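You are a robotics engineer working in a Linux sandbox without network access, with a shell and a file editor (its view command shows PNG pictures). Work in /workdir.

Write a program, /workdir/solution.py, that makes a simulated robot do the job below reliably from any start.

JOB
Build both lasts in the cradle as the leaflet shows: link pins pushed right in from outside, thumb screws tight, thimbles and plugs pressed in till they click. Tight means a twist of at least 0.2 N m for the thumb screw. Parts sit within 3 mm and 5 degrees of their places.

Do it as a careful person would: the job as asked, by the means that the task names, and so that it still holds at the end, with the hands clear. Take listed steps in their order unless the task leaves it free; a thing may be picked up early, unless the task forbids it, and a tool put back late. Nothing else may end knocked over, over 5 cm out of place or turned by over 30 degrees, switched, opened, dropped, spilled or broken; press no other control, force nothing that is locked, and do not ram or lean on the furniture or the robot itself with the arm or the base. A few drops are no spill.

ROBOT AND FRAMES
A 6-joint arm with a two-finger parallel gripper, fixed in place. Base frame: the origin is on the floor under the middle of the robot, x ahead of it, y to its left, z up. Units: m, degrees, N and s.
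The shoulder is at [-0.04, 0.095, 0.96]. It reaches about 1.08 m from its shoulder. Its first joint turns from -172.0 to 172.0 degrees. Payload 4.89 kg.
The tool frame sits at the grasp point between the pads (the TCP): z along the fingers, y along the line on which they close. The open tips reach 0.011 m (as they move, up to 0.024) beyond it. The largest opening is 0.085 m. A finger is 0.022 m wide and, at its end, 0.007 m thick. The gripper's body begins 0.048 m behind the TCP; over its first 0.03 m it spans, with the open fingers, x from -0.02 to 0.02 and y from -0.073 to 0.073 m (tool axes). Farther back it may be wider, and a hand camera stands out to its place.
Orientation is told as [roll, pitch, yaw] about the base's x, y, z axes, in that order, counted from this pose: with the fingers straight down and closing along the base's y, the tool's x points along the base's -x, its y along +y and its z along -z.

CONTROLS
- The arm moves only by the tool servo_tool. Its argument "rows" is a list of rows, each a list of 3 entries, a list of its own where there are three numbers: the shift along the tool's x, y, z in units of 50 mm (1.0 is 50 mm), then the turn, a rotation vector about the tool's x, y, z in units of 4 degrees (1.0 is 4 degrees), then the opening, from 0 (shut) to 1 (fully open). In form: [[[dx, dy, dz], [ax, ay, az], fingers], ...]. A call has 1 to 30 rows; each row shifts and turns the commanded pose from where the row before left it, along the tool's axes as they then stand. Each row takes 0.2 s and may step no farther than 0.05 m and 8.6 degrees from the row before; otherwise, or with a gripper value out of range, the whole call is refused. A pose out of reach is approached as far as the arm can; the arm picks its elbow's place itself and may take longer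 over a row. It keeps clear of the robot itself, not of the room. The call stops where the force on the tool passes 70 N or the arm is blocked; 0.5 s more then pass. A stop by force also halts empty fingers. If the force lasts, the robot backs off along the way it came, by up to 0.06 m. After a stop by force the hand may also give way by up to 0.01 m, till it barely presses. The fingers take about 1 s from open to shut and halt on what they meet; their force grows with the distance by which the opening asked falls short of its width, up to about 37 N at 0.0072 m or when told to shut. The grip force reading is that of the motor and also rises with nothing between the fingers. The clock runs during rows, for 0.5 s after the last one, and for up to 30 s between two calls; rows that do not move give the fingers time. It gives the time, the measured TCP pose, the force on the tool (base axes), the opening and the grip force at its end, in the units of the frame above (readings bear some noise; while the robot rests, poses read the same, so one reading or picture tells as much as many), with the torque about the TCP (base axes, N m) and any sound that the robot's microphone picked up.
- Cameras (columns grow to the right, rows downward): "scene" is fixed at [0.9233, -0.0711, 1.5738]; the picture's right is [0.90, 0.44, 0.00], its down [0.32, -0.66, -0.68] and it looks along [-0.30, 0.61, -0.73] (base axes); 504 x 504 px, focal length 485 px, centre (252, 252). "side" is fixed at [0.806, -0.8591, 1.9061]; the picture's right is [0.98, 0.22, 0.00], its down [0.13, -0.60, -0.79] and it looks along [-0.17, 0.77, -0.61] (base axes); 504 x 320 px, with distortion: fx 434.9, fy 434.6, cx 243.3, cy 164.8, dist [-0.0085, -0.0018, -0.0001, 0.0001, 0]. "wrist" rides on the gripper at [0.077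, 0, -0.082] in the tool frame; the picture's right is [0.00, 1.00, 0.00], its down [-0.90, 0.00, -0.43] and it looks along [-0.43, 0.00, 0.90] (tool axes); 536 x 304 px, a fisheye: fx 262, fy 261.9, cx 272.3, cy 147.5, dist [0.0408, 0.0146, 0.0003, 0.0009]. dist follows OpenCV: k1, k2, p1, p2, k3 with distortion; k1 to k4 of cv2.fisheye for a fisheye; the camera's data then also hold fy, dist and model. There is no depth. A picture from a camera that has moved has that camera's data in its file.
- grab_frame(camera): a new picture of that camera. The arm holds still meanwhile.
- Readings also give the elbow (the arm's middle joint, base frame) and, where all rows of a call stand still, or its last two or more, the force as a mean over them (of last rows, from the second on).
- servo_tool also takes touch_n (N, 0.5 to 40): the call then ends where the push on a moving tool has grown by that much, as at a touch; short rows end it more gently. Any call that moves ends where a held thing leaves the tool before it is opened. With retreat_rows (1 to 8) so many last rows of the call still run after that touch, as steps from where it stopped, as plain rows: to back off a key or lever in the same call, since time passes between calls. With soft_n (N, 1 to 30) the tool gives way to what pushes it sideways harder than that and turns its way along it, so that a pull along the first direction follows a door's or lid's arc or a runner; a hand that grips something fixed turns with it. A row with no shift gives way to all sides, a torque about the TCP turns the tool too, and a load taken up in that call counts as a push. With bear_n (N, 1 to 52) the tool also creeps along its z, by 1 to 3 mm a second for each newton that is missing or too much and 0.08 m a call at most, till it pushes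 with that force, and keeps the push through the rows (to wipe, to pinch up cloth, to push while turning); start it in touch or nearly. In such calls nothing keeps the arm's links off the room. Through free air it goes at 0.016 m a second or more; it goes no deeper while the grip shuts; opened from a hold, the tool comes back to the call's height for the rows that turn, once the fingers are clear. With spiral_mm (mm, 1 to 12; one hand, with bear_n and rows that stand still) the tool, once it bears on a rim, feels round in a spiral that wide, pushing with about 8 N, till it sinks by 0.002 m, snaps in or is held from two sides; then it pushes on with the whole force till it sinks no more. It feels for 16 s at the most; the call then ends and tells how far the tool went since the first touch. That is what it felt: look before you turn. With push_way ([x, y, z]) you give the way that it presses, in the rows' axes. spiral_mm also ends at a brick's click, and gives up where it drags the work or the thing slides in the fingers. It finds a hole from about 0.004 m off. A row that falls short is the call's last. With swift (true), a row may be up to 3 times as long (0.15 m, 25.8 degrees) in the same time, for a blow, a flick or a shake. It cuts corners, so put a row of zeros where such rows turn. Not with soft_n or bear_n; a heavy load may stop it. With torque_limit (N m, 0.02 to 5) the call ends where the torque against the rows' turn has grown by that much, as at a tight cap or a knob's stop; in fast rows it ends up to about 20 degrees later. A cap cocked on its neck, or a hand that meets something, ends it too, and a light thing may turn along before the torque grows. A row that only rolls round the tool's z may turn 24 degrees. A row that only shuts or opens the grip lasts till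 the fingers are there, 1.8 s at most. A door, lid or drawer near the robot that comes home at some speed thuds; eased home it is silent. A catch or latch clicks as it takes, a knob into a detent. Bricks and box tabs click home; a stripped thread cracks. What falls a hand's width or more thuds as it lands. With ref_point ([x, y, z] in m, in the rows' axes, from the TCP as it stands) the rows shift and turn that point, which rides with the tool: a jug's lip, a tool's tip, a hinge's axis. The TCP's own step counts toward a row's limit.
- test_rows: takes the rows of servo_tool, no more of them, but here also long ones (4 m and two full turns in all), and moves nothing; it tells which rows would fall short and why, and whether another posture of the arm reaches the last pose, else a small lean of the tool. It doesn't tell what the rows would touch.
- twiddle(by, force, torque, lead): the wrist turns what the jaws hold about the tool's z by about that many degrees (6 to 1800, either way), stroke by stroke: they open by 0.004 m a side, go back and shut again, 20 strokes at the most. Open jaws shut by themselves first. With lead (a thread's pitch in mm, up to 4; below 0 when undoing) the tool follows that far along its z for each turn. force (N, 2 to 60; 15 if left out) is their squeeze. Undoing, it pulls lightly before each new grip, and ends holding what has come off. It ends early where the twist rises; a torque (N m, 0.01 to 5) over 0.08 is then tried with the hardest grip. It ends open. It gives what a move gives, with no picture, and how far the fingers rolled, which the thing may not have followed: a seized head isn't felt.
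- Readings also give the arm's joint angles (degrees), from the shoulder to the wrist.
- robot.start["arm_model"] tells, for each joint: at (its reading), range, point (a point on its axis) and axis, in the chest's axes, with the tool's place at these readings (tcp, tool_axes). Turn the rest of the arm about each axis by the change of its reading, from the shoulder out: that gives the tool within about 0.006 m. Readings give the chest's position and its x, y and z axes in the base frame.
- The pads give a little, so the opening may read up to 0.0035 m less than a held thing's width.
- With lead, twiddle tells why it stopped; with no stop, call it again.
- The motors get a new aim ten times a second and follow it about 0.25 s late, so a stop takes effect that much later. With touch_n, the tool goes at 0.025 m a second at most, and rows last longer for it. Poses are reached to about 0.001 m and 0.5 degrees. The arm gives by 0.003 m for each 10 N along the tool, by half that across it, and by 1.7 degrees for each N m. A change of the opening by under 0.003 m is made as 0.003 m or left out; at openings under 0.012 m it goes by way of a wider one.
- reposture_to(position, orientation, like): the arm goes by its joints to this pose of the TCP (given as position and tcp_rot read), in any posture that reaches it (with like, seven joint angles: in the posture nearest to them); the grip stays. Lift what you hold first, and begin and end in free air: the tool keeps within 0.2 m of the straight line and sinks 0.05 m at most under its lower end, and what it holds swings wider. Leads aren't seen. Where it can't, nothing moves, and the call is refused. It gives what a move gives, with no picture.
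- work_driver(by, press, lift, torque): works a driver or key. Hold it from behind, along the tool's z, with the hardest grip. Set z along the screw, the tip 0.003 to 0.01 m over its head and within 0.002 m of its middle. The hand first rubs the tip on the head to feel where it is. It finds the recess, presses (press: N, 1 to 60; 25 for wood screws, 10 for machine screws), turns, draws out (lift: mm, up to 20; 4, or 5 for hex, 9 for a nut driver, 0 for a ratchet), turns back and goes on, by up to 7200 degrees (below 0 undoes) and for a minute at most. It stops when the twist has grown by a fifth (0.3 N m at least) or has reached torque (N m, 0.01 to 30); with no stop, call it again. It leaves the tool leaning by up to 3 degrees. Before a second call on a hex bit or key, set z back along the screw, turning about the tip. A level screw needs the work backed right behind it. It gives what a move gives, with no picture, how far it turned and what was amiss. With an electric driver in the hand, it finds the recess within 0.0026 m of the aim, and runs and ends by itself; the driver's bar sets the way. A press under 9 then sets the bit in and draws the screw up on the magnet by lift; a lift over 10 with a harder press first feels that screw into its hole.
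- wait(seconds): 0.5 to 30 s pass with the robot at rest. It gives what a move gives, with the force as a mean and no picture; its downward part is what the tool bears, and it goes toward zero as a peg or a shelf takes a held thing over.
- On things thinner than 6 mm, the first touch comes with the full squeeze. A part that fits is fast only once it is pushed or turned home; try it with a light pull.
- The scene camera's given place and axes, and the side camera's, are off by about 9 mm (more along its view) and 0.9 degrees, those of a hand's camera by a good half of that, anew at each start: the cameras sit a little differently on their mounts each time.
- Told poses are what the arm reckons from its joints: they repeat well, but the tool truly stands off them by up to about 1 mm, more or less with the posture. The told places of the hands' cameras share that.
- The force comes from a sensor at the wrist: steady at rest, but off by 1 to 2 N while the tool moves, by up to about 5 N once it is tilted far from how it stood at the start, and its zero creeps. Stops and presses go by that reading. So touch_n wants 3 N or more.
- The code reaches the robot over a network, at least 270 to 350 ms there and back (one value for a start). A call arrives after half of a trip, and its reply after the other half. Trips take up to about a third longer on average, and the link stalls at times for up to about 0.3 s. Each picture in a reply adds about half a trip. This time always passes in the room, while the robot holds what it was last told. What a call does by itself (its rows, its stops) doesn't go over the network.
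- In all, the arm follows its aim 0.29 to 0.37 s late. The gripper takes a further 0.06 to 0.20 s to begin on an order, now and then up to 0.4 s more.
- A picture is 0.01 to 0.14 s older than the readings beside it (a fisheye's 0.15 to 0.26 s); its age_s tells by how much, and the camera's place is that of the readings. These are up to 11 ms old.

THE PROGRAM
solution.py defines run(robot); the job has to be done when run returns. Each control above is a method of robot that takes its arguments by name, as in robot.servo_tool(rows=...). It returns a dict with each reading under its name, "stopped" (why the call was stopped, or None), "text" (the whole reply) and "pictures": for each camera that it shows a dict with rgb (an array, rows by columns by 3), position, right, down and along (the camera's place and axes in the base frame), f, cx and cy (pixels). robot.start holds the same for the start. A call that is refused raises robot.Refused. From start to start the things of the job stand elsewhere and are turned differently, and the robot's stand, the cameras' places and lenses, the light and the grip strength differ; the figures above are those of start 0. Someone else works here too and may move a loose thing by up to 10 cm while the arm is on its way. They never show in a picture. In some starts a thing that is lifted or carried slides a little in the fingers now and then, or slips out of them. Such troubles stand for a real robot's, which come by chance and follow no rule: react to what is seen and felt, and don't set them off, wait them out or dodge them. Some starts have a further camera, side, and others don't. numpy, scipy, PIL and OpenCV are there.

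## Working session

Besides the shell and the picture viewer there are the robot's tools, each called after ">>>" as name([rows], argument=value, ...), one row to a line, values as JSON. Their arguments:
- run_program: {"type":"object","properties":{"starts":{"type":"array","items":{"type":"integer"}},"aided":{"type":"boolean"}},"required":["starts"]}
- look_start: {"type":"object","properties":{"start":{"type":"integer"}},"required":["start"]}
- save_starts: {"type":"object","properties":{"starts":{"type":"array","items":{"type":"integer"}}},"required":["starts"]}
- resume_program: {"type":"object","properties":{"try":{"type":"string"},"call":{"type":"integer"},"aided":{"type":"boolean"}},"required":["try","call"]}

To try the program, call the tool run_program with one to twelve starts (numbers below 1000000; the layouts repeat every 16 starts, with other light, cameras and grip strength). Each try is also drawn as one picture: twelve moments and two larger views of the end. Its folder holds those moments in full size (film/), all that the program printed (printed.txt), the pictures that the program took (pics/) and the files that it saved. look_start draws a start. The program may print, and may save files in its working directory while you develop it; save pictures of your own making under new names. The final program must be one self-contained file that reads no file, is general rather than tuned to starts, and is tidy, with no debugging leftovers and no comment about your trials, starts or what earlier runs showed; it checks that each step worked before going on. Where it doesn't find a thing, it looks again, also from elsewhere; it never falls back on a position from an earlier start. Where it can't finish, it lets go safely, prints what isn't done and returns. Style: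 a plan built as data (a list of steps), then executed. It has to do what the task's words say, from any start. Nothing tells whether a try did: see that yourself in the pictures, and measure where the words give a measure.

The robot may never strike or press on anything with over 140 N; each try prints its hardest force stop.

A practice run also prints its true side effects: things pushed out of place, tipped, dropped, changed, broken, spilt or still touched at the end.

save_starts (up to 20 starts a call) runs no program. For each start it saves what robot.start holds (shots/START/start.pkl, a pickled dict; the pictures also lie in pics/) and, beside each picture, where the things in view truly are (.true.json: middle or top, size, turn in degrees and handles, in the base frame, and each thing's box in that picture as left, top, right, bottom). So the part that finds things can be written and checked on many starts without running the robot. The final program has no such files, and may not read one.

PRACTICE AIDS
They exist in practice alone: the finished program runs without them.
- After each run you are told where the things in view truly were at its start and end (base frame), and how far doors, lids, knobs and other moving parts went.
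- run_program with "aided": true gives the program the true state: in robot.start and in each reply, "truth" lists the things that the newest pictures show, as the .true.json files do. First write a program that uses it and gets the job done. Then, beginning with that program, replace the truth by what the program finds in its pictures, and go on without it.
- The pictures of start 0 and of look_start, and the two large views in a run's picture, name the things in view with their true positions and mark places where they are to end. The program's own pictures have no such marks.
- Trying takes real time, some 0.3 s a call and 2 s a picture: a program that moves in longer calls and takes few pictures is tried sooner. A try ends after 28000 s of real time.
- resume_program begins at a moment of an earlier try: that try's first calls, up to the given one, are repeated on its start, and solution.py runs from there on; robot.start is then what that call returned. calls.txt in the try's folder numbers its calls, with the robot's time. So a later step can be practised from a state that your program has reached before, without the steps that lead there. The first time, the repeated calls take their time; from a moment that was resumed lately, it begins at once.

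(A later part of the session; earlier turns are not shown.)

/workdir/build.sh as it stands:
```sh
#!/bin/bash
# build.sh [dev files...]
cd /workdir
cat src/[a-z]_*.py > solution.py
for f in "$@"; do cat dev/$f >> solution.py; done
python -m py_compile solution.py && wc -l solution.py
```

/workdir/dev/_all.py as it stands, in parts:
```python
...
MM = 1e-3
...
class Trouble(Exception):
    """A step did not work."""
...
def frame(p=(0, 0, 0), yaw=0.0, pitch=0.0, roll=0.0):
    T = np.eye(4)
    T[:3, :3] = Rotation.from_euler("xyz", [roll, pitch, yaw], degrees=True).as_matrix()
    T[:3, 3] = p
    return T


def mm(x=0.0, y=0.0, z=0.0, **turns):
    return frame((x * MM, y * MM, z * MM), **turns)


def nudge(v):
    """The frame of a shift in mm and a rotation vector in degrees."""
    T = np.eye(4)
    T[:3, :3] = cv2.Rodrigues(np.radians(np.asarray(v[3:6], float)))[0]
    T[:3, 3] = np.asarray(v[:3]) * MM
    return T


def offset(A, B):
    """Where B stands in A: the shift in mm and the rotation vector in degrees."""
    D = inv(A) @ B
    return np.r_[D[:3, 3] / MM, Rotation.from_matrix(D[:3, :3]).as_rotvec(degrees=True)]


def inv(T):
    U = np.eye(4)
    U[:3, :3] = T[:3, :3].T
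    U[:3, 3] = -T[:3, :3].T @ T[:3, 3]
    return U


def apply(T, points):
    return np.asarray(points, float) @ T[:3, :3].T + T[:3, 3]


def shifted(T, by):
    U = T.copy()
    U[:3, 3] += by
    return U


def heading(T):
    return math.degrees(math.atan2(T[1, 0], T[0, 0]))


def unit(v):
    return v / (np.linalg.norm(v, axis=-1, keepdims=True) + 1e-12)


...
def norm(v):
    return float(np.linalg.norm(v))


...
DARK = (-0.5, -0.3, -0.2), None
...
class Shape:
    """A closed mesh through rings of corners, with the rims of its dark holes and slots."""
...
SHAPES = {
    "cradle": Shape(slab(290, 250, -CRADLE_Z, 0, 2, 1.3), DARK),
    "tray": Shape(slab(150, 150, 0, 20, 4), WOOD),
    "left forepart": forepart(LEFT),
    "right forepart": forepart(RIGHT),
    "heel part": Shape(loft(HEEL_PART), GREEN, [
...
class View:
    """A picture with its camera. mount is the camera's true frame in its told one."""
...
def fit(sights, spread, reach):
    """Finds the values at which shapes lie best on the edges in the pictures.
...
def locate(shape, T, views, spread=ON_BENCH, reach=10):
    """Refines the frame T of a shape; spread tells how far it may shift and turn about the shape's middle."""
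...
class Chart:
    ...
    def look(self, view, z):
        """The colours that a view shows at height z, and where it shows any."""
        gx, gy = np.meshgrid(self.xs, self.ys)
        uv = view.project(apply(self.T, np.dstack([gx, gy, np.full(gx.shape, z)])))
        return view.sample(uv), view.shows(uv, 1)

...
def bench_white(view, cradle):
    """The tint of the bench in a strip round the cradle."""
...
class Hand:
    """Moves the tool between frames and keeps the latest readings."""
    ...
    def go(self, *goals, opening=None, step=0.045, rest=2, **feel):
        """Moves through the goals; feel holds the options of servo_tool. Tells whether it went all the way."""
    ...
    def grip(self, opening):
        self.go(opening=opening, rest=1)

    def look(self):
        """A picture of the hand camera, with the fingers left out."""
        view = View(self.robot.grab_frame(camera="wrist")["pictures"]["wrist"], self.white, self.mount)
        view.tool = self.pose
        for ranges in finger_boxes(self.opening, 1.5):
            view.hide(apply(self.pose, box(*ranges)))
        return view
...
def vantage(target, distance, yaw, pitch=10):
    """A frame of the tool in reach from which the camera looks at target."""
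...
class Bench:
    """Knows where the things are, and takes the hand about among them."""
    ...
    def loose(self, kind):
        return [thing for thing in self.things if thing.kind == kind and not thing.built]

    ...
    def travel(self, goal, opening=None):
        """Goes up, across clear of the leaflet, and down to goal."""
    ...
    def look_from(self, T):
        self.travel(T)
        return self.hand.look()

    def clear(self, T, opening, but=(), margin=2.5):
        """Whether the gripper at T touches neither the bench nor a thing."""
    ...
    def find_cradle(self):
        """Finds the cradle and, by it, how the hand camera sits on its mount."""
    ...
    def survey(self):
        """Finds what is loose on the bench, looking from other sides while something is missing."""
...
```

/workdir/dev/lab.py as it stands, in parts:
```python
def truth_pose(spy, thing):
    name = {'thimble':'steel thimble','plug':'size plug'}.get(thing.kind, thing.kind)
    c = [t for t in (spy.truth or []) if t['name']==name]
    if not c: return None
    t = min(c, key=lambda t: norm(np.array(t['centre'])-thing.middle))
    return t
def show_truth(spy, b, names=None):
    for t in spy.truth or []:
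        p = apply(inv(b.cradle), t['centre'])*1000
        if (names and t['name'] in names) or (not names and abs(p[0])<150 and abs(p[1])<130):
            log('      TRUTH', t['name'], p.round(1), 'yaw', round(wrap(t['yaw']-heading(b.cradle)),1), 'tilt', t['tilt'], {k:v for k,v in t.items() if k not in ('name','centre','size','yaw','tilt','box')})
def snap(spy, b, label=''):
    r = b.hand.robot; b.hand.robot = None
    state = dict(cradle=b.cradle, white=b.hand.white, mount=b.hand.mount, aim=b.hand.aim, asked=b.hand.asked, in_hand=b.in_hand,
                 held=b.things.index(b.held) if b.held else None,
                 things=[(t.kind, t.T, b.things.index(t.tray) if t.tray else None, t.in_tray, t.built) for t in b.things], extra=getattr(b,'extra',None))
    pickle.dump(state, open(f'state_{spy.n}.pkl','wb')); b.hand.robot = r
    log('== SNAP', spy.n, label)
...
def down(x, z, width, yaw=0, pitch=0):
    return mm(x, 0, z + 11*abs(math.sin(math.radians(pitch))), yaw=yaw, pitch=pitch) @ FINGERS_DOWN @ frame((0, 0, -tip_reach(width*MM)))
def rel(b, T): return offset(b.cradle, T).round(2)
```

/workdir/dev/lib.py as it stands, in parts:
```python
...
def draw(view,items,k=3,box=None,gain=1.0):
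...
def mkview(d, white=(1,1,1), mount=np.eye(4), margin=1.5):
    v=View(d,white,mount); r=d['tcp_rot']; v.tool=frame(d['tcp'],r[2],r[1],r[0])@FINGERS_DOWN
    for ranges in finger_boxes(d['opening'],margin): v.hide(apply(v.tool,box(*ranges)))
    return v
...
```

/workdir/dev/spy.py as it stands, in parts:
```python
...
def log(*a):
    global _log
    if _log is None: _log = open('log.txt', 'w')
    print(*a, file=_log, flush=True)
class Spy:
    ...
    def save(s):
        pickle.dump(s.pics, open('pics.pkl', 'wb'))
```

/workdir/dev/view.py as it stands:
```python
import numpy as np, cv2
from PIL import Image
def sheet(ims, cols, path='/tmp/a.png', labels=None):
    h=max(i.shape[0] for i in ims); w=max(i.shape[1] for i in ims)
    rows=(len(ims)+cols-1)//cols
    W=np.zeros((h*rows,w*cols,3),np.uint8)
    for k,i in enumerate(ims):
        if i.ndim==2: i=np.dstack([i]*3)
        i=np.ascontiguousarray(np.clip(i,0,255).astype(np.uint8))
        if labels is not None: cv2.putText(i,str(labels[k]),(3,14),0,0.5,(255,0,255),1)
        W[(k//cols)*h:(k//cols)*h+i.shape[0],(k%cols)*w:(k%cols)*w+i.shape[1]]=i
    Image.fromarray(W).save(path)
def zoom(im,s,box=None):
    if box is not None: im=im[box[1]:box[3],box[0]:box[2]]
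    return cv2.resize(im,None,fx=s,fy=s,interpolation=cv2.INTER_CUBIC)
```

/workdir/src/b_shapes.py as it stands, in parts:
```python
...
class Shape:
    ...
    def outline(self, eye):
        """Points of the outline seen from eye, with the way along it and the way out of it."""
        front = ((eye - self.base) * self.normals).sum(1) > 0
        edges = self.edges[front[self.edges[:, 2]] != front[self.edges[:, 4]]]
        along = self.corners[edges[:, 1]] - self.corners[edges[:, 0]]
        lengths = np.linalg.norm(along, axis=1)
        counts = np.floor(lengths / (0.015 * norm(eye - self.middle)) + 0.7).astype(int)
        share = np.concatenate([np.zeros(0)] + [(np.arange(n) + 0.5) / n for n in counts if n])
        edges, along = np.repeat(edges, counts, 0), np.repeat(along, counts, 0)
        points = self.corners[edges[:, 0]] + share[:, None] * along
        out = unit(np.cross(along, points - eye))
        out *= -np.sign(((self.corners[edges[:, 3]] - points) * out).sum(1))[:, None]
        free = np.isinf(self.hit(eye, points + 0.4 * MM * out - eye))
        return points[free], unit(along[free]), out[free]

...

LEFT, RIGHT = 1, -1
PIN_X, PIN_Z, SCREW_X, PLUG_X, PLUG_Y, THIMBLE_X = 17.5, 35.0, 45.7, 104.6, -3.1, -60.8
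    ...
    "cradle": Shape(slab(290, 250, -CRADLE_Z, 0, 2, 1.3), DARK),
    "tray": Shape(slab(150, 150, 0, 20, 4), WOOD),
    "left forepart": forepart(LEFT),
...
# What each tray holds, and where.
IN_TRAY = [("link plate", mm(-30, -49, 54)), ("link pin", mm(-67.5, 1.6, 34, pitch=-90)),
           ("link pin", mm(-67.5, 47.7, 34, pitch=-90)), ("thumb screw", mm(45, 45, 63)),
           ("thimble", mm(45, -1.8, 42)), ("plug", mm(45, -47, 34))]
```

View /tmp/a.png

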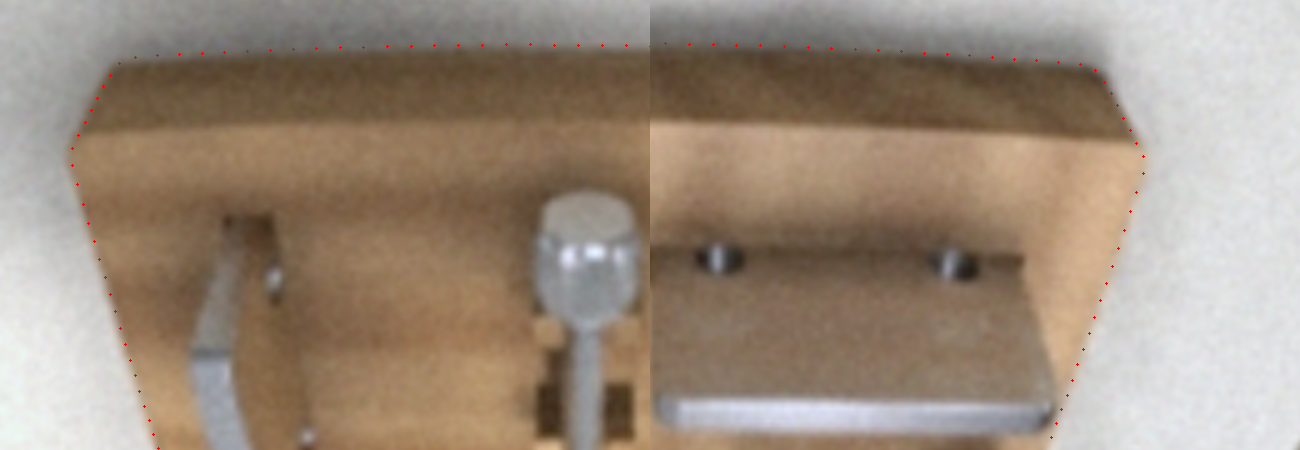

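```bash
cd /workdir; sed -i 's/slab(150, 150, 0, 20, 4)/slab(150, 150, 0, 22, 2)/; s/mm(-67.5, 1.6, 34, pitch=-90)/mm(-67.3, 1.5, 33.8, pitch=-90)/; s/mm(-67.5, 47.7, 34, pitch=-90)/mm(-67.3, 47.6, 33.8, pitch=-90)/; s/mm(45, 45, 63)/mm(45, 45, 62.3)/; s/mm(45, -1.8, 42)/mm(45, -2, 42)/' src/b_shapes.py
cat >> dev/lab.py <<'E'
def part(b, kind, side):
    kind = {1:'left forepart',-1:'right forepart'}[side] if kind=='fore' else kind
    return max([t for t in b.things if t.kind==kind and t.built], key=lambda t: side*rel(b,t.T)[1])
def refit(b, side, views, kinds=('fore','heel part')):
    for k in kinds:
        t = part(b,k,side); f = locate(t.shape, t.T, views, spread=(3,3,0,0,0,2), reach=5); t.T = f.T
        log('   refit', k, f.values[[0,1,5]], '%.2f %.2f'%(f.support, f.error), rel(b,t.T))
def joint(b, side):
    a, c = apply(part(b,'heel part',side).T,(-0.0293,0,0)), apply(part(b,'fore',side).T,(0.0293,0,0))
    log('   gap', round(norm(c-a)*1000-58.6,2))
    return frame((a+c)/2, math.degrees(math.atan2(*(c-a)[1::-1])))
def wood(spy, b, thing, G, opening, goal, high):
    h = b.hand
    b.travel(shifted(thing.T @ G, Z*0.10), opening=opening); v = h.look()
    f = locate(thing.shape, thing.T, [v]); log('hover fit', f.values, f.support, f.error); thing.T = f.T
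    log('  est', thing.middle*1000, heading(thing.T), truth_pose(spy, thing)['centre'], 'clear', b.clear(thing.T@G, opening, [thing]))
    if f.support < 0.6: raise Trouble('moved')
    h.go(shifted(thing.T @ G, Z*0.05), rest=0)
    h.go(thing.T @ G, touch_n=6)
    h.grip(0); v = h.look()
    f = locate(thing.shape, thing.T, [v], spread=(3,3,0,0,0,3), reach=6); log('gripped', f.values, f.support, f.error)
    thing.T = f.T
    b.held, b.in_hand = thing, inv(h.pose) @ thing.T
    f0 = locate(thing.shape, h.pose @ b.in_hand, [v], spread=(5,3,5,3,5,3)); log('in hand0', f0.values, f0.support, f0.error, f0.doubt)
    b.travel(shifted(goal @ inv(b.in_hand), Z*high)); v = h.look()
    f = locate(thing.shape, h.pose @ b.in_hand, [v], spread=(5,3,5,3,5,3)); log('in hand', f.values, f.support, f.error, 'slide', f.values-f0.values)
    h.go(shifted(goal @ inv(b.in_hand), Z*0.024), rest=3)
    h.go(shifted(goal @ inv(b.in_hand), -Z*0.004), touch_n=7)
    log('placed at', rel(b, h.pose @ b.in_hand), 'goal', rel(b, goal))
    h.grip(opening); b.held = None; thing.built = True; thing.T = goal
    h.go(shifted(h.aim, Z*0.10)); v = h.look()
    f = locate(thing.shape, goal, [v], spread=(5,5,0,0,0,3)); log('after', f.values, f.support, f.error); thing.T = f.T
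    show_truth(spy, b, [thing.kind]); snap(spy, b, thing.kind)
def fetch(spy, b, kind, side, G, opening):
    h = b.hand; spy.tag = kind
    thing = max(b.loose(kind), key=lambda t: side*rel(b,t.T)[1]); tray = thing.tray
    b.travel(shifted(thing.T @ G, Z*0.10), opening=opening); v = h.look()
    f = locate(tray.shape, tray.T, [v], spread=(5,5,0,0,0,3), reach=5); log('tray', f.values, f.support, f.error, f.doubt); tray.T = f.T
    for t in b.things:
        if t.tray is tray: t.T = tray.T @ t.in_tray
    f = locate(thing.shape, thing.T, [v], spread=(2,2,0,0,0,0) if kind!='link pin' else (0,2,2,0,0,0), reach=4); log('  own', f.values, f.support, f.error)
    log('  est', thing.middle*1000, truth_pose(spy, thing), 'clear', b.clear(thing.T@G, opening, [thing]))
    h.go(shifted(thing.T @ G, Z*0.025), rest=0)
    h.go(thing.T @ G, touch_n=6)
    h.grip(0); b.held, b.in_hand = thing, inv(h.pose) @ thing.T; thing.tray = None
    h.look()
    h.go(shifted(h.aim, Z*0.025), step=0.012, rest=0)
    return thing
def plate(spy, b, side):
    h = b.hand
    J = joint(b, side); v = b.look_from(vantage(apply(J,(0,0,0.05)), 0.16, heading(J), 15)); refit(b, side, [v])
    thing = fetch(spy, b, 'link plate', side, down(0,-14,6), 0.02)
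    goal = joint(b, side) @ mm(z=67)
    b.travel(shifted(goal @ inv(b.in_hand), Z*0.05)); h.look()
    h.go(shifted(goal @ inv(b.in_hand), Z*0.032), rest=3)
    h.go(shifted(goal @ inv(b.in_hand), -Z*0.003), touch_n=8)
    log('placed at', offset(goal, h.pose @ b.in_hand))
    if offset(goal, h.pose @ b.in_hand)[2] > 3: raise Trouble('plate stuck')
    h.grip(0.02); b.held = None; thing.built = True; thing.T = goal
    h.go(shifted(h.aim, Z*0.08)); v = h.look(); refit(b, side, [v])
    show_truth(spy, b, ['link plate']); snap(spy, b, 'plate')
E
cat > dev/ex7.py <<'E'
def run(robot):
    spy = Spy(robot); b = Bench(Hand(spy)); h = b.hand
    try:
        b.find_cradle(); log('mount', offset(np.eye(4), h.mount), b.cradle[:3,3], heading(b.cradle))
        b.survey()
        snap(spy, b, 'survey')
        for kind, side in (('left forepart', 1), ('right forepart', -1)):
            for k in range(2):
                try: wood(spy, b, b.loose(kind)[0], down(66, 4, 81), 0.085, b.cradle @ mm(-27.5, 60*side), 0.03); break
                except Trouble as e: log(e); b.survey()
        for side in (1, -1):
            fore = part(b, 'fore', side)
            for k in range(2):
                try: wood(spy, b, max(b.loose('heel part'), key=lambda t: side*rel(b, t.T)[1]), down(-55, 31, 55), 0.072, b.cradle @ mm(rel(b, fore.T)[0]-0.5, 60*side), 0.06); break
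                except Trouble as e: log(e); b.survey()
        for side in (1, -1): plate(spy, b, side)
    except Exception: log(traceback.format_exc()); print(traceback.format_exc())
    finally: spy.save()
E
./build.sh spy.py lab.py ex7.py
cat > lg.sh <<'E'
#!/bin/bash
# lg.sh run_dir from_pattern : compact log
sed -n "/$2/,\$p" /workdir/runs/$1/log.txt | grep -v "\] picture" | sed 's/mean force: \[[^]]*\]//; s/ servo / /; s/the force on the tool changed by as much as was asked; the commanded pose now lies where it stopped/TOUCH/; s/, /,/g; s/  */ /g' | cut -c1-${3:-230}
E
chmod +x lg.sh
```

```text
950 solution.py
```

>>> run_program(starts=[1,4], aided=true)

```text
start 1: the program ran to its end; ended at 176 s after 89 calls; force stops 0; side effects: last link l is still touched; picture: runs/010_start1/film.png
truly, at the start (base frame, m): left forepart middle [0.365, 0.751, 0.768], turned 54.0 degrees; heel part middle [0.228, 0.633, 0.787], turned 48.0 degrees; cone block middle [0.265, 0.864, 0.763], turned 69.0 degrees; link plate middle [0.14, 0.673, 0.772], turned 43.0 degrees; link pin middle [0.068, 0.738, 0.774], turned -47.0 degrees; link pin middle [0.1, 0.705, 0.774], turned -47.0 degrees; right forepart middle [0.65, 0.45, 0.768], turned 53.0 degrees; heel part middle [0.534, 0.324, 0.787], turned 30.0 degrees; cone block middle [0.79, 0.401, 0.763], turned 55.0 degrees; link plate middle [0.718, 0.164, 0.772], turned 56.0 degrees; link pin middle [0.634, 0.212, 0.774], turned -34.0 degrees; link pin middle [0.672, 0.186, 0.774], turned -34.0 degrees; thumb screw middle [0.13, 0.793, 0.774], turned -47.0 degrees; steel thimble middle [0.162, 0.759, 0.764], turned -47.0 degrees; size plug middle [0.193, 0.726, 0.763], turned -47.0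 degrees; thumb screw middle [0.682, 0.278, 0.774], turned -34.0 degrees
truly, at the end (base frame, m): left forepart middle [0.459, 0.648, 0.776], turned 45.0 degrees; heel part middle [0.369, 0.559, 0.795], turned 45.0 degrees; cone block middle [0.265, 0.864, 0.763], turned 69.0 degrees; link plate middle [0.407, 0.595, 0.82], turned 49.0 degrees; link pin middle [0.068, 0.738, 0.774], turned -47.0 degrees; link pin middle [0.1, 0.705, 0.774], turned -47.0 degrees; right forepart middle [0.54, 0.563, 0.776], turned 45.0 degrees; heel part middle [0.454, 0.476, 0.795], turned 45.0 degrees; cone block middle [0.79, 0.401, 0.763], turned 55.0 degrees; link plate middle [0.718, 0.164, 0.772], turned 56.0 degrees; link pin middle [0.634, 0.212, 0.774], turned -34.0 degrees; link pin middle [0.672, 0.186, 0.774], turned -34.0 degrees; thumb screw middle [0.13, 0.793, 0.774], turned -47.0 degrees; steel thimble middle [0.162, 0.759, 0.764], turned -47.0 degrees; size plug middle [0.192, 0.726, 0.763], turned -47.0 degrees; thumb screw middle [0.682, 0.278, 0.774], turned -34.0 degrees
Traceback (most recent call last):
  File "solution.py", line 948, in run
    for side in (1, -1): plate(spy, b, side)
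                         ~~~~~^^^^^^^^^^^^^^
  File "solution.py", line 929, in plate
    if offset(goal, h.pose @ b.in_hand)[2] > 3: raise Trouble('plate stuck')
                                                ^^^^^^^^^^^^^^^^^^^^^^^^^^^^
<run_path>.Trouble: plate stuck

start 4: the program ran to its end; ended at 178 s after 89 calls; force stops 0; side effects: last link l is still touched; picture: runs/010_start4/film.png
truly, at the start (base frame, m): left forepart middle [0.399, 0.784, 0.768], turned 43.0 degrees; heel part middle [0.293, 0.684, 0.787], turned 54.0 degrees; cone block middle [0.3, 0.888, 0.763], turned 49.0 degrees; link plate middle [0.189, 0.723, 0.772], turned 40.0 degrees; link pin middle [0.122, 0.792, 0.774], turned -50.0 degrees; link pin middle [0.152, 0.757, 0.774], turned -50.0 degrees; right forepart middle [0.677, 0.496, 0.768], turned 36.0 degrees; heel part middle [0.387, 0.435, 0.787], turned -52.0 degrees; cone block middle [0.822, 0.443, 0.763], turned 72.0 degrees; link plate middle [0.675, 0.203, 0.772], turned 25.0 degrees; link pin middle [0.628, 0.288, 0.774], turned -65.0 degrees; link pin middle [0.647, 0.247, 0.774], turned -65.0 degrees; thumb screw middle [0.187, 0.843, 0.774], turned -50.0 degrees; steel thimble middle [0.217, 0.807, 0.764], turned -50.0 degrees; size plug middle [0.246, 0.772, 0.763], turned -50.0 degrees; thumb screw middle [0.704, 0.32, 0.774], turned -65.0 degrees
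truly, at the end (base frame, m): left forepart middle [0.494, 0.684, 0.776], turned 45.0 degrees; heel part middle [0.404, 0.594, 0.795], turned 47.0 degrees; cone block middle [0.3, 0.888, 0.763], turned 49.0 degrees; link plate middle [0.438, 0.629, 0.82], turned 46.0 degrees; link pin middle [0.122, 0.792, 0.774], turned -50.0 degrees; link pin middle [0.152, 0.757, 0.774], turned -50.0 degrees; right forepart middle [0.575, 0.599, 0.776], turned 45.0 degrees; heel part middle [0.489, 0.51, 0.795], turned 46.0 degrees; cone block middle [0.822, 0.443, 0.763], turned 72.0 degrees; link plate middle [0.675, 0.203, 0.772], turned 25.0 degrees; link pin middle [0.628, 0.288, 0.774], turned -65.0 degrees; link pin middle [0.647, 0.247, 0.774], turned -65.0 degrees; thumb screw middle [0.187, 0.843, 0.774], turned -50.0 degrees; steel thimble middle [0.217, 0.807, 0.764], turned -50.0 degrees; size plug middle [0.245, 0.772, 0.763], turned -50.0 degrees; thumb screw middle [0.704, 0.32, 0.774], turned -65.0 degrees
Traceback (most recent call last):
  File "solution.py", line 948, in run
    for side in (1, -1): plate(spy, b, side)
                         ~~~~~^^^^^^^^^^^^^^
  File "solution.py", line 929, in plate
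    if offset(goal, h.pose @ b.in_hand)[2] > 3: raise Trouble('plate stuck')
                                                ^^^^^^^^^^^^^^^^^^^^^^^^^^^^
<run_path>.Trouble: plate stuck
```

```bash
cd /workdir; ./lg.sh 010_start1 "SNAP 24" | grep -v "^ \[" | head -60; ./lg.sh 010_start1 "SNAP 80" | grep "^ \["; cat >> dev/lib.py <<'E'
def pics(run): return pickle.load(open(f'/workdir/runs/{run}/pics.pkl','rb'))
def state(run,n=None):
    fs=sorted(glob.glob(f'/workdir/runs/{run}/state_*.pkl'),key=lambda f:int(f.split('_')[-1][:-4]))
    return pickle.load(open(fs[-1] if n is None else f'/workdir/runs/{run}/state_{n}.pkl','rb'))
E
cat > dev/sh.py <<'E'
exec(open('/workdir/dev/lib.py').read())
import sys
# sh.py run idx... [-z k] [-b x0 y0 x1 y1] [-c cols]
a=sys.argv[1:]; k=1; box_=None; cols=3
if '-z' in a: i=a.index('-z'); k=float(a[i+1]); del a[i:i+2]
if '-c' in a: i=a.index('-c'); cols=int(a[i+1]); del a[i:i+2]
if '-b' in a: i=a.index('-b'); box_=list(map(int,a[i+1:i+5])); del a[i:i+5]
P=pics(a[0]); byn={d['n']:d for d in P}
D=[P[int(x)] if int(x)<0 else byn[int(x)] for x in a[1:]]
sheet([zoom(d['rgb'],k,box_) for d in D],cols,labels=[d['n'] for d in D])
E
cd dev; python sh.py 010_start1 -4 -3 -2 -1 -z 2 -b 100 0 450 304 -c 2
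```

```text
== SNAP 24 survey
hover fit [ 0.17 -0.16 0. 0. 0. -0.02] 0.947565543071161 0.2026326843703342
 est [363.84 749.9 769.02] 53.5513170962288 [0.365,0.751,0.768] clear True
gripped [0.29 0.5 0. 0. 0. 0.09] 0.8909090909090909 0.49238542932874013
in hand0 [ 0.02 0.01 -0.28 -0.03 0.08 0.01] 0.9504504504504504 0.4500058838945447 [0.08 0.14 0.16 0.34 0.22 0.19]
in hand [-0.2 -0.12 -0.13 0.04 0.16 -0.07] 0.9369369369369369 0.4455511921492599 slide [-0.22 -0.13 0.15 0.08 0.08 -0.07]
placed at [-26.22 59.93 -0.12 0.1 -0.1 -0.05] goal [-27.5 60. 0. 0. 0. 0. ]
after [ 1.4 -0.38 0. 0. 0. -0.19] 0.9692307692307692 0.30988971891895317
 TRUTH left forepart [49.5 59.2 27.4] yaw 0.0 tilt 0 {'foot_top_z': [0.748,0.805]}
== SNAP 37 left forepart
hover fit [-0.27 -0.12 0. 0. 0. -0.04] 0.9787985865724381 0.2286874850241146
 est [648.88 449.3 769.02] 52.66196425137205 [0.65,0.45,0.768] clear True
gripped [ 0.08 -1.78 0. 0. 0. -0.58] 0.8963963963963963 0.5041005932090341
in hand0 [-0.02 -0.02 0.05 0.04 -0.11 -0.04] 0.8963963963963963 0.5015855307316777 [0.08 0.14 0.18 0.36 0.23 0.19]
in hand [ 0.39 -0.11 -0.25 0.12 0.07 -0.08] 0.9151785714285714 0.47282144607306664 slide [ 0.42 -0.09 -0.3 0.07 0.18 -0.05]
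placed at [-27.44 -60.38 -0.01 0. -0.1 0.09] goal [-27.5 -60. 0. 0. 0. 0. ]
after [ 0.62 -0.14 0. 0. 0. 0.19] 0.9520295202952029 0.354198000276763
 TRUTH right forepart [ 48.8 -58.9 27.4] yaw 0.0 tilt 0 {'foot_top_z': [0.748,0.805]}
== SNAP 50 right forepart
hover fit [ 0.13 -0.25 0. 0. 0. -0.1 ] 0.9558823529411765 0.28765163828724877
 est [227.84 632.21 788.07] 47.834969401707546 [0.228,0.633,0.787] clear True
gripped [ 0.15 -1.12 0. 0. 0. 0.25] 0.9012345679012346 0.4503811076936003
in hand0 [-1.41 -0. -0.05 -0.03 -2.46 0.06] 0.8677248677248677 0.4284861878548001 [0.96 0.08 0.36 0.14 1.81 0.28]
in hand [-0.79 -0.31 1.02 -0.04 -0.76 0.03] 0.8742857142857143 0.4368926630059933 slide [ 0.63 -0.31 1.07 -0.01 1.7 -0.02]
placed at [-26.9 60.1 19.8 -0.1 0.1 -0.1] goal [-26.6 60. 0. 0. 0. 0. ]
after [ 4.06 -0.95 0. 0. 0. -5.64] 0.35555555555555557 0.6691690766503442
 TRUTH heel part [-81.3 61.3 61.4] yaw 1.0 tilt 43 {'foot_top_z': [0.742,0.877]}
 TRUTH heel part [-124.4 -223.7 38.4] yaw -15.0 tilt 0 {'foot_top_z': [0.74,0.835]}
== SNAP 63 heel part
hover fit [ 0.29 -0.43 0. 0. 0. 0.16] 0.9707317073170731 0.25789783318190235
 est [533.78 323.91 788.07] 29.80810117766221 [0.534,0.324,0.787] clear True
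gripped [ 0.24 -0.57 0. 0. 0. 0.28] 0.93125 0.41193489858168875
in hand0 [-1.39 0.03 -0.38 0.02 -2.66 0.13] 0.8810810810810811 0.4114187066845777 [0.94 0.08 0.36 0.14 1.78 0.29]
in hand [-2.08 0.27 0.17 0.04 -2.14 0.27] 0.861271676300578 0.4232369422669053 slide [-0.69 0.24 0.55 0.02 0.52 0.14]
placed at [-26.69 -59.35 0.4 0.1 -0. 0.2 ] goal [-27.38 -60. 0. 0. 0. 0. ]
after [ 0.09 0.24 0. 0. 0. -0.29] 0.8431372549019608 0.42459896335330566
 TRUTH heel part [-81.3 61.3 61.4] yaw 1.0 tilt 43 {'foot_top_z': [0.742,0.877]}
 TRUTH heel part [-73.5 -59.6 46.4] yaw 0.0 tilt 0 {'foot_top_z': [0.748,0.843]}
== SNAP 76 heel part
 gap -3.42
 refit fore [ 2.07 0.27 -0.18] 0.77 0.45 [-24.02 60.36 0. 0. 0. -0.36]
 refit heel part [-1.41 -1.08 0.64] 0.30 0.38 [-24.22 54.04 0. 0. 0. -5. ]
tray [ 0.72 -0.14 0. 0. 0. -0.23] 0.8923076923076924 0.3148113870927881 [0.24 0.2 0. 0. 0. 0.23]
 own [-0.31 0. 0. 0. 0. 0. ] 0.53125 0.2904408290704738
 est [139.42 672.34 772.57] {'name': 'link plate','centre': [0.14,0.673,0.772],'size': [0.058,0.006,0.044],'yaw': 43.0,'tilt': 0,'foot_top_z': [0.75,0.794]} clear True
 gap 0.2
placed at [ 0.55 0.09 27.3 0.1 -0.2 -0.05]
Traceback (most recent call last):
 File "solution.py",line 948,in run
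 for side in (1,-1): plate(spy,b,side)
 ~~~~~^^^^^^^^^^^^^^
 File "solution.py",line 929,in plate
 if offset(goal,h.pose @ b.in_hand)[2] > 3: raise Trouble('plate stuck')
 ^^^^^^^^^^^^^^^^^^^^^^^^^^^^
<run_path>.Trouble: plate stuck
```

View /tmp/a.png

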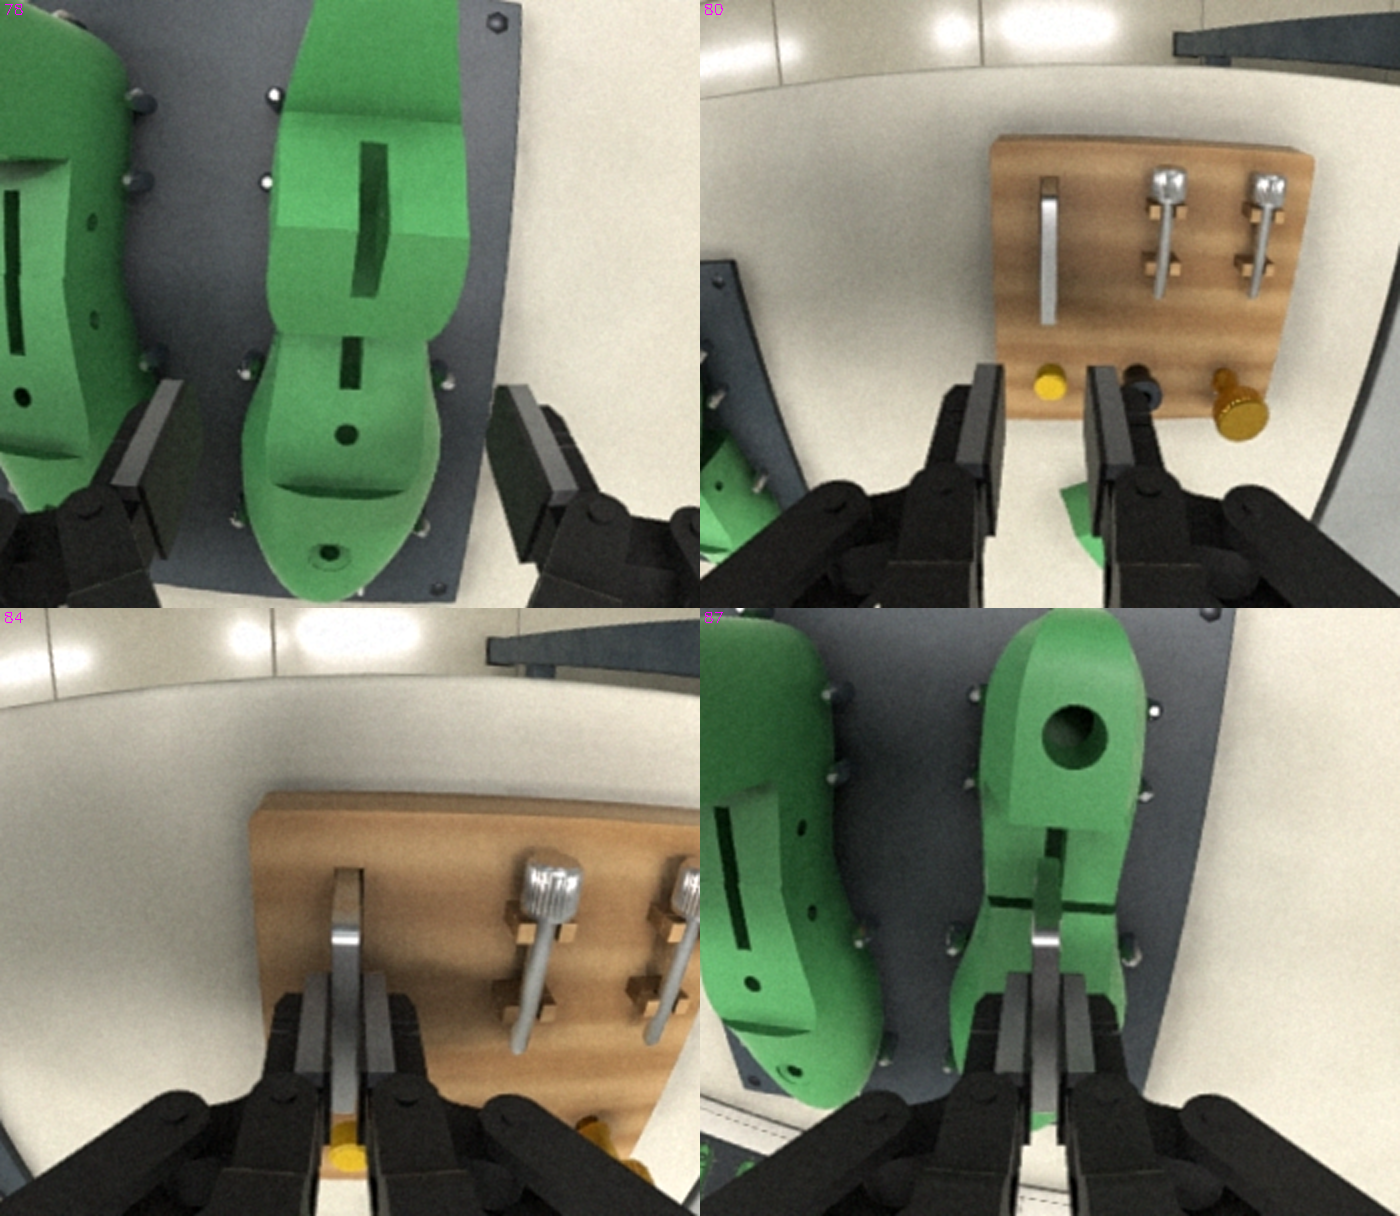

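```bash
cd /workdir/dev; cat > t13.py <<'E'
exec(open('lib.py').read())
def pad(th=7.5,hw=11):
    return Shape([[(hw,0,z),(hw,th,z),(-hw,th,z),(-hw,0,z)] for z in (-16,0)],DARK)
def cal(views,cradle,tilt):
    def plate(v): return cradle @ nudge(v[6:12])
    def sights(v): return [(view, SHAPES["cradle"], inv(view.told @ nudge(v[:6])) @ plate(v)) for view in views]
    r = fit(sights, (8, 8, 10, 1.5, 1.5, 1.5, 20, 20, 0.6, tilt,tilt,5), 16); r.T=plate(r.values); return r
runs=[f'008_start{k}' for k in range(8)]
PAD=pad()
for tilt in (0,0.4):
  out=[]
  for run in runs:
    P=pics(run); C=pickle.load(open(f'../runs/{run}/C.pkl','rb')); C[2,3]=0.748
    white=bench_white(mkview(P[0]),C)
    r=cal([mkview(d,white,margin=4) for d in P[1:7]],C,tilt); M=nudge(r.values[:6])
    V=[View(P[i],white,M) for i in (0,7,8,9,10)]; tools=[mkview(P[i]).tool for i in (0,7,8,9,10)]
    w=P[0]['opening']*500
    def sights(v):
        return [(view,PAD,inv(view.T)@T@mm(v[0],v[1]+s*(w+v[3]),11+v[2],yaw=0 if s>0 else 180)) for view,T in zip(V,tools) for s in (1,-1)]
    f=fit(sights,(3,3,3,1),5); out.append(np.r_[r.values[:3],r.values[8:11],r.error,f.values,f.support,f.error,w])
  out=np.array(out); print(out); print('mean',out.mean(0)); print('std ',out.std(0))
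v=V[0]; sheet([draw(v,[(PAD,tools[0]@mm(f.values[0],f.values[1]+s*(w+f.values[3]),11+f.values[2],yaw=0 if s>0 else 180)) for s in (1,-1)],k=5,box=b) for b in ((110,180,220,300),(330,180,440,300))],2)
E
python t13.py
```

```text
[[-1.06 -3.3  -9.08  0.39  0.    0.    0.21 -2.28  1.23  1.56  1.18  0.41  0.79 42.65]
 [ 0.05 -0.95 -4.24  0.61  0.    0.    0.15 -1.69 -0.63  0.5   0.74  0.37  0.9  42.6 ]
 [ 1.22  6.84  1.39 -0.14  0.    0.    0.11 -2.19 -0.63  2.89  1.37  0.43  0.78 42.6 ]
 [-0.38 -0.86 -1.66  0.47  0.    0.    0.13 -2.26  1.02  1.37  0.98  0.39  0.8  42.55]
 [-1.35  4.09  6.24  0.34  0.    0.    0.14 -1.66  0.41  1.31  0.78  0.3   0.98 42.65]
 [-1.41  1.51 17.58  0.52  0.    0.    0.14 -1.41  0.37  1.49  1.18  0.21  1.08 42.6 ]
 [-0.03 -0.36  9.52  0.28  0.    0.    0.12 -3.33 -1.13  2.41  1.53  0.38  0.74 42.65]
 [-2.91 -1.66  4.38 -0.45  0.    0.    0.16 -2.07  1.54  1.6   1.1   0.35  0.84 42.55]]
mean [-0.74  0.66  3.02  0.25  0.    0.    0.15 -2.11  0.27  1.64  1.11  0.35  0.87 42.61]
std  [1.16 3.12 7.83 0.34 0.   0.   0.03 0.55 0.92 0.68 0.25 0.07 0.11 0.04]
[[-1.28 -2.97 -8.72  0.05  0.2   0.21  0.17 -2.54  0.92  1.8   1.12  0.43  0.8  42.65]
 [ 0.15 -0.67 -3.98  0.34  0.12  0.18  0.12 -1.86 -0.72  0.84  0.75  0.35  0.93 42.6 ]
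 [ 1.21  6.91  1.44 -0.18 -0.01  0.03  0.11 -2.25 -0.64  2.94  1.37  0.43  0.78 42.6 ]
 [-0.3  -0.75 -1.58  0.39  0.03  0.06  0.12 -2.43  1.02  1.48  1.    0.39  0.8  42.55]
 [-1.34  4.35  6.41  0.2   0.    0.12  0.13 -1.31  0.34  0.55  0.48  0.29  0.99 42.65]
 [-1.39  1.63 17.69  0.41  0.07  0.09  0.13 -1.58  0.34  1.41  1.12  0.23  1.07 42.6 ]
 [-0.08 -0.3   9.53  0.28 -0.05  0.01  0.12 -3.37 -1.11  2.38  1.52  0.38  0.73 42.65]
 [-2.93 -1.53  4.51 -0.57  0.01  0.07  0.15 -2.15  1.49  1.65  1.07  0.35  0.85 42.55]]
mean [-0.74  0.84  3.16  0.11  0.05  0.09  0.13 -2.19  0.21  1.63  1.05  0.36  0.87 42.61]
std  [1.18 3.08 7.76 0.32 0.08 0.07 0.02 0.59 0.88 0.72 0.3  0.06 0.11 0.04]
```

View /tmp/a.png

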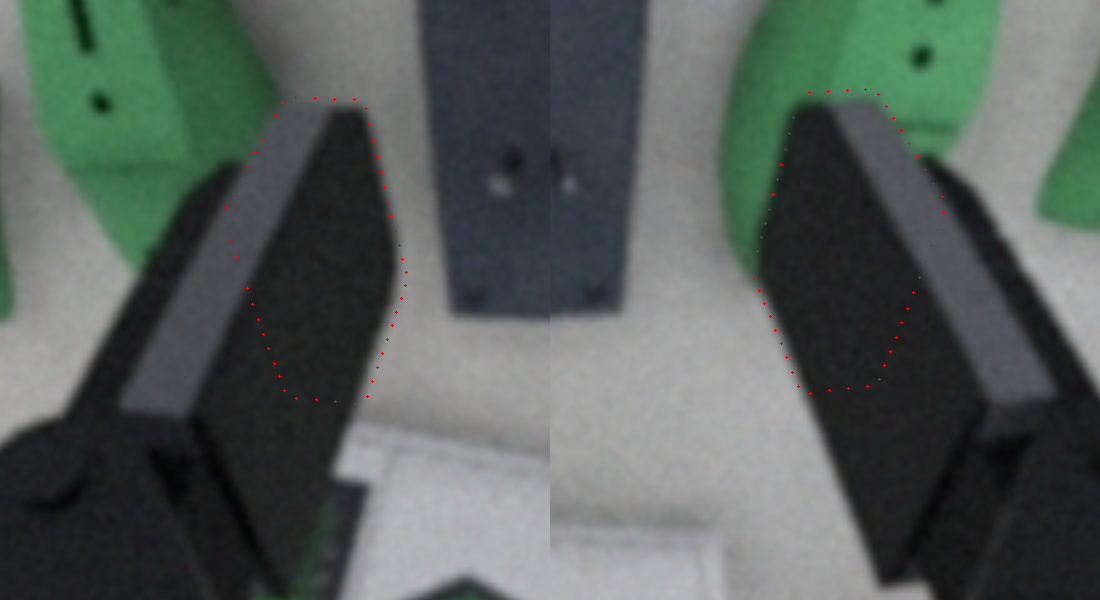

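```bash
cd /workdir/dev; cat > t14.py <<'E'
exec(open('lib.py').read())
def pad(th=7.5,hw=11,L=16):
    return Shape([[(hw,0,z),(hw,th,z),(-hw,th,z),(-hw,0,z)] for z in (-L,0)],DARK)
def cal(views,cradle,tilt):
    def plate(v): return cradle @ nudge(v[6:12])
    def sights(v): return [(view, SHAPES["cradle"], inv(view.told @ nudge(v[:6])) @ plate(v)) for view in views]
    r = fit(sights, (8, 8, 10, 1.5, 1.5, 1.5, 20, 20, 0.6, tilt,tilt,5), 16); r.T=plate(r.values); return r
runs=[f'008_start{k}' for k in range(8)]
D=[]
for run in runs:
    P=pics(run); C=pickle.load(open(f'../runs/{run}/C.pkl','rb')); C[2,3]=0.748
    white=bench_white(mkview(P[0]),C)
    r=cal([mkview(d,white,margin=4) for d in P],C,0.3); M=nudge(r.values[:6])
    D.append(([View(d,white,M) for d in P],[mkview(d).tool for d in P],P[0]['opening']*500))
for th,hw in ((7.5,11),(6.5,11),(7,10.5),(7.5,10),(6.5,10)):
  PAD=pad(th,hw); out=[]
  for V,tools,w in D:
    def sights(v):
        return [(view,PAD,inv(view.T)@T@nudge((v[0],v[1],v[2],v[5],0,v[4]))@mm(0,s*(w+v[3]),11,yaw=0 if s>0 else 180)) for view,T in zip(V,tools) for s in (1,-1)]
    f=fit(sights,(3,3,3,1,1,1),5); out.append(np.r_[f.values,f.support,f.error])
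  out=np.array(out); print(th,hw,'mean',out.mean(0),'std ',out.std(0))
print(out)
v=V[0]; ims=[]
for s,b in ((1,(110,180,220,300)),(-1,(330,180,440,300))):
    m=np.mean([u.rgb for u in V],0); v.rgb=m
    ims.append(draw(v,[(PAD,v.T@x[2]) for x in sights(f.values)[:2]],k=6,box=b,gain=1.8))
sheet(ims,2)
E
python t14.py
```

```text
7.5 11 mean [-1.91  0.3   1.25  1.01 -0.02 -0.07  0.31  0.98] std  [0.57 0.85 1.09 0.4  0.19 0.14 0.04 0.05]
6.5 11 mean [ 0.19  0.26 -0.37  0.15 -0.08 -0.1   0.3   0.96] std  [0.63 0.82 0.73 0.25 0.19 0.13 0.03 0.06]
7 10.5 mean [-0.37  0.33 -0.41  0.2  -0.03 -0.02  0.31  0.97] std  [0.35 0.86 0.69 0.31 0.21 0.21 0.04 0.06]
7.5 10 mean [ 0.38  0.28 -1.12 -0.25 -0.04 -0.13  0.33  0.94] std  [0.44 0.83 0.73 0.28 0.18 0.15 0.04 0.07]
6.5 10 mean [ 0.08  0.27 -0.71 -0.08 -0.1  -0.12  0.31  0.96] std  [0.68 0.81 0.88 0.3  0.19 0.13 0.04 0.06]
[[ 0.69  1.11 -1.5  -0.25 -0.4  -0.15  0.34  0.94]
 [-0.08 -0.31 -1.   -0.06  0.05 -0.07  0.31  0.99]
 [-1.03 -0.66  0.89  0.38  0.11  0.08  0.35  0.89]
 [ 0.47  0.99 -1.88 -0.56  0.12 -0.    0.33  0.92]
 [ 0.57  0.75 -0.87 -0.31 -0.22 -0.14  0.26  1.03]
 [ 1.07  0.51 -1.2  -0.19 -0.37 -0.38  0.23  1.06]
 [-0.53 -1.16 -0.53  0.01 -0.09 -0.1   0.32  0.92]
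 [-0.54  0.97  0.43  0.32 -0.01 -0.18  0.31  0.93]]
```

View /tmp/a.png

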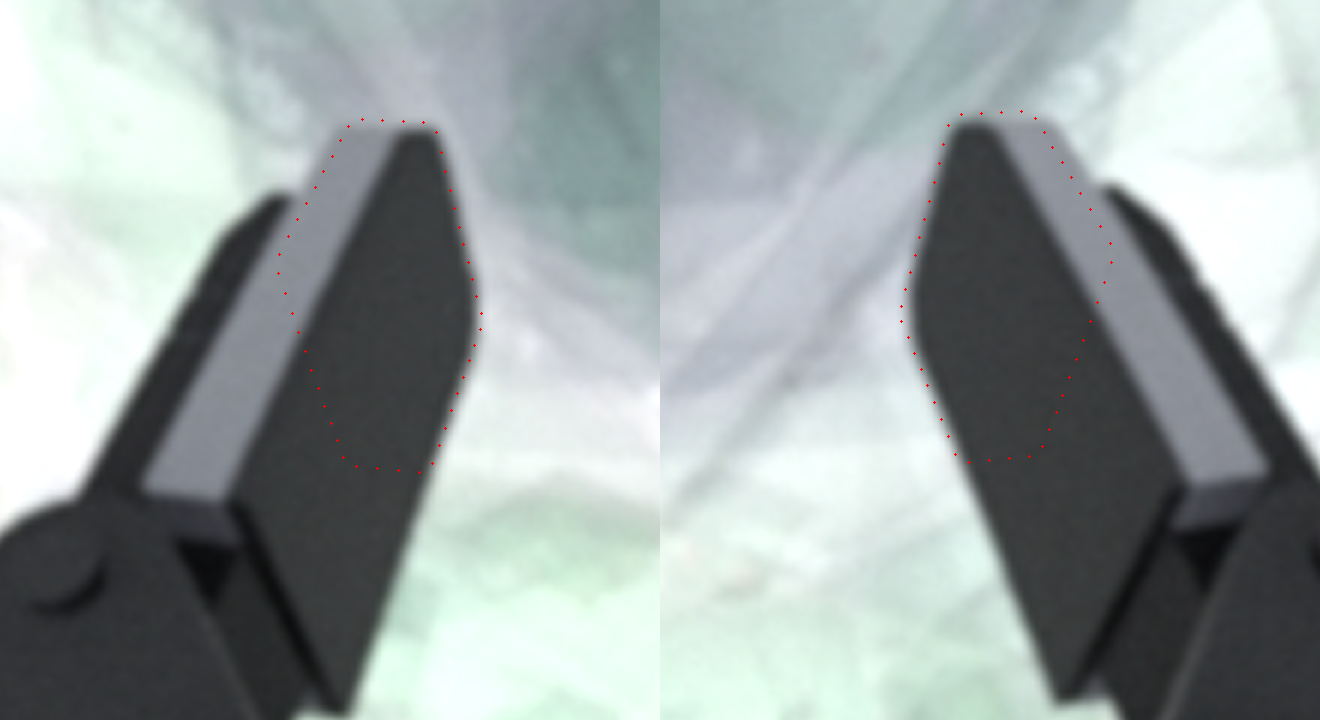

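```bash
cd /workdir; python - <<'E'
s=open('/workdir/src/b_shapes.py').read()
s=s.replace('''        """Points of the outline seen from eye, with the way along it and the way out of it."""
''','''        """Points of the outline seen from eye, with the way along it and the way out of it."""
        if self.colour is None:
            return np.zeros((3, 0, 3))
''')
s=s.replace('''LEFT, RIGHT = 1, -1''','''def pad(side):
    """The end of a finger, with the rims of its black face."""
    points = [(x, 0, 0) for x in np.linspace(-9, 9, 10)] + [(-11, 0, z) for z in np.linspace(-24, -2, 12)]
    out = np.array([Z] * 10 + [-X] * 12)
    rims = np.array(points) * MM, np.cross(Y, out), out, np.tile(unit(X - Z), (len(out), 1))
    return Shape([[(x, side * y, z) for x, y in ((11, 0), (11, 7), (-11, 7), (-11, 0))] for z in (-38, 0)], None, [rims])


LEFT, RIGHT = 1, -1''')
open('/workdir/src/b_shapes.py','w').write(s)
E
cd dev; python - <<'E'
s=open('t14.py').read()
s=s.replace("def pad(th=7.5,hw=11,L=16):\n    return Shape([[(hw,0,z),(hw,th,z),(-hw,th,z),(-hw,0,z)] for z in (-L,0)],DARK)\n","")
s=s[:s.index('for th,hw')]+'''
PADS={s:pad(s) for s in (1,-1)}
for spread in ((3,3,3,0,0,0),(3,3,3,0,1,0),(3,3,3,1,1,0)):
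  out=[]
  for V,tools,w in D:
    def sights(v):
        return [(view,PADS[s],inv(view.T)@T@nudge((v[0],v[1],v[2],v[5],0,v[4]))@mm(0,s*(w+v[3]),11)) for view,T in zip(V,tools) for s in (1,-1)]
    f=fit(sights,spread,4); out.append(np.r_[f.values,f.support,f.error])
  out=np.array(out); print(out); print('mean',out.mean(0),'std ',out.std(0))
'''
open('t14.py','w').write(s)
E
python t14.py
```

```text
[[ 1.02  1.25 -0.16  0.    0.    0.    0.62  0.81]
 [ 0.69 -0.25 -0.36  0.    0.    0.    0.59  0.89]
 [ 0.58 -0.69  0.43  0.    0.    0.    0.68  0.79]
 [ 0.07  0.94 -0.13  0.    0.    0.    0.67  0.75]
 [ 0.45  0.95  0.43  0.    0.    0.    0.49  0.96]
 [ 1.43  0.73 -0.38  0.    0.    0.    0.37  1.1 ]
 [-0.09 -1.07 -0.34  0.    0.    0.    0.63  0.81]
 [ 0.91  1.    0.17  0.    0.    0.    0.63  0.79]]
mean [ 0.63  0.36 -0.04  0.    0.    0.    0.58  0.86] std  [0.47 0.83 0.32 0.   0.   0.   0.1  0.11]
[[ 0.93  1.18 -0.2   0.   -0.24  0.    0.62  0.8 ]
 [ 0.69 -0.26 -0.37  0.   -0.02  0.    0.59  0.89]
 [ 0.57 -0.66  0.4   0.    0.05  0.    0.68  0.79]
 [ 0.06  0.89 -0.05  0.   -0.14  0.    0.67  0.75]
 [ 0.46  0.9   0.4   0.   -0.04  0.    0.48  1.  ]
 [ 1.43  0.73 -0.38  0.    0.    0.    0.37  1.1 ]
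 [-0.07 -1.1  -0.33  0.   -0.16  0.    0.63  0.8 ]
 [ 1.05  1.07  0.16  0.    0.27  0.    0.65  0.77]]
mean [ 0.64  0.34 -0.05  0.   -0.03  0.    0.59  0.87] std  [0.47 0.82 0.31 0.   0.15 0.   0.1  0.12]
[[ 0.04  1.19  0.7   0.4  -0.26  0.    0.63  0.8 ]
 [-0.41 -0.25  0.85  0.54 -0.03  0.    0.6   0.88]
 [-0.24 -0.67  1.34  0.43  0.06  0.    0.69  0.79]
 [-0.66  0.9   0.69  0.35 -0.12  0.    0.67  0.75]
 [-0.    0.89  1.49  0.54  0.36  0.    0.46  1.05]
 [-0.05  0.71  1.02  0.79 -0.05  0.    0.38  1.1 ]
 [-0.86 -1.1   0.46  0.4  -0.15  0.    0.64  0.8 ]
 [ 0.22  1.1   1.03  0.41  0.27  0.    0.65  0.77]]
mean [-0.25  0.34  0.95  0.48  0.01  0.    0.59  0.87] std  [0.35 0.83 0.32 0.13 0.2  0.   0.1  0.13]
```

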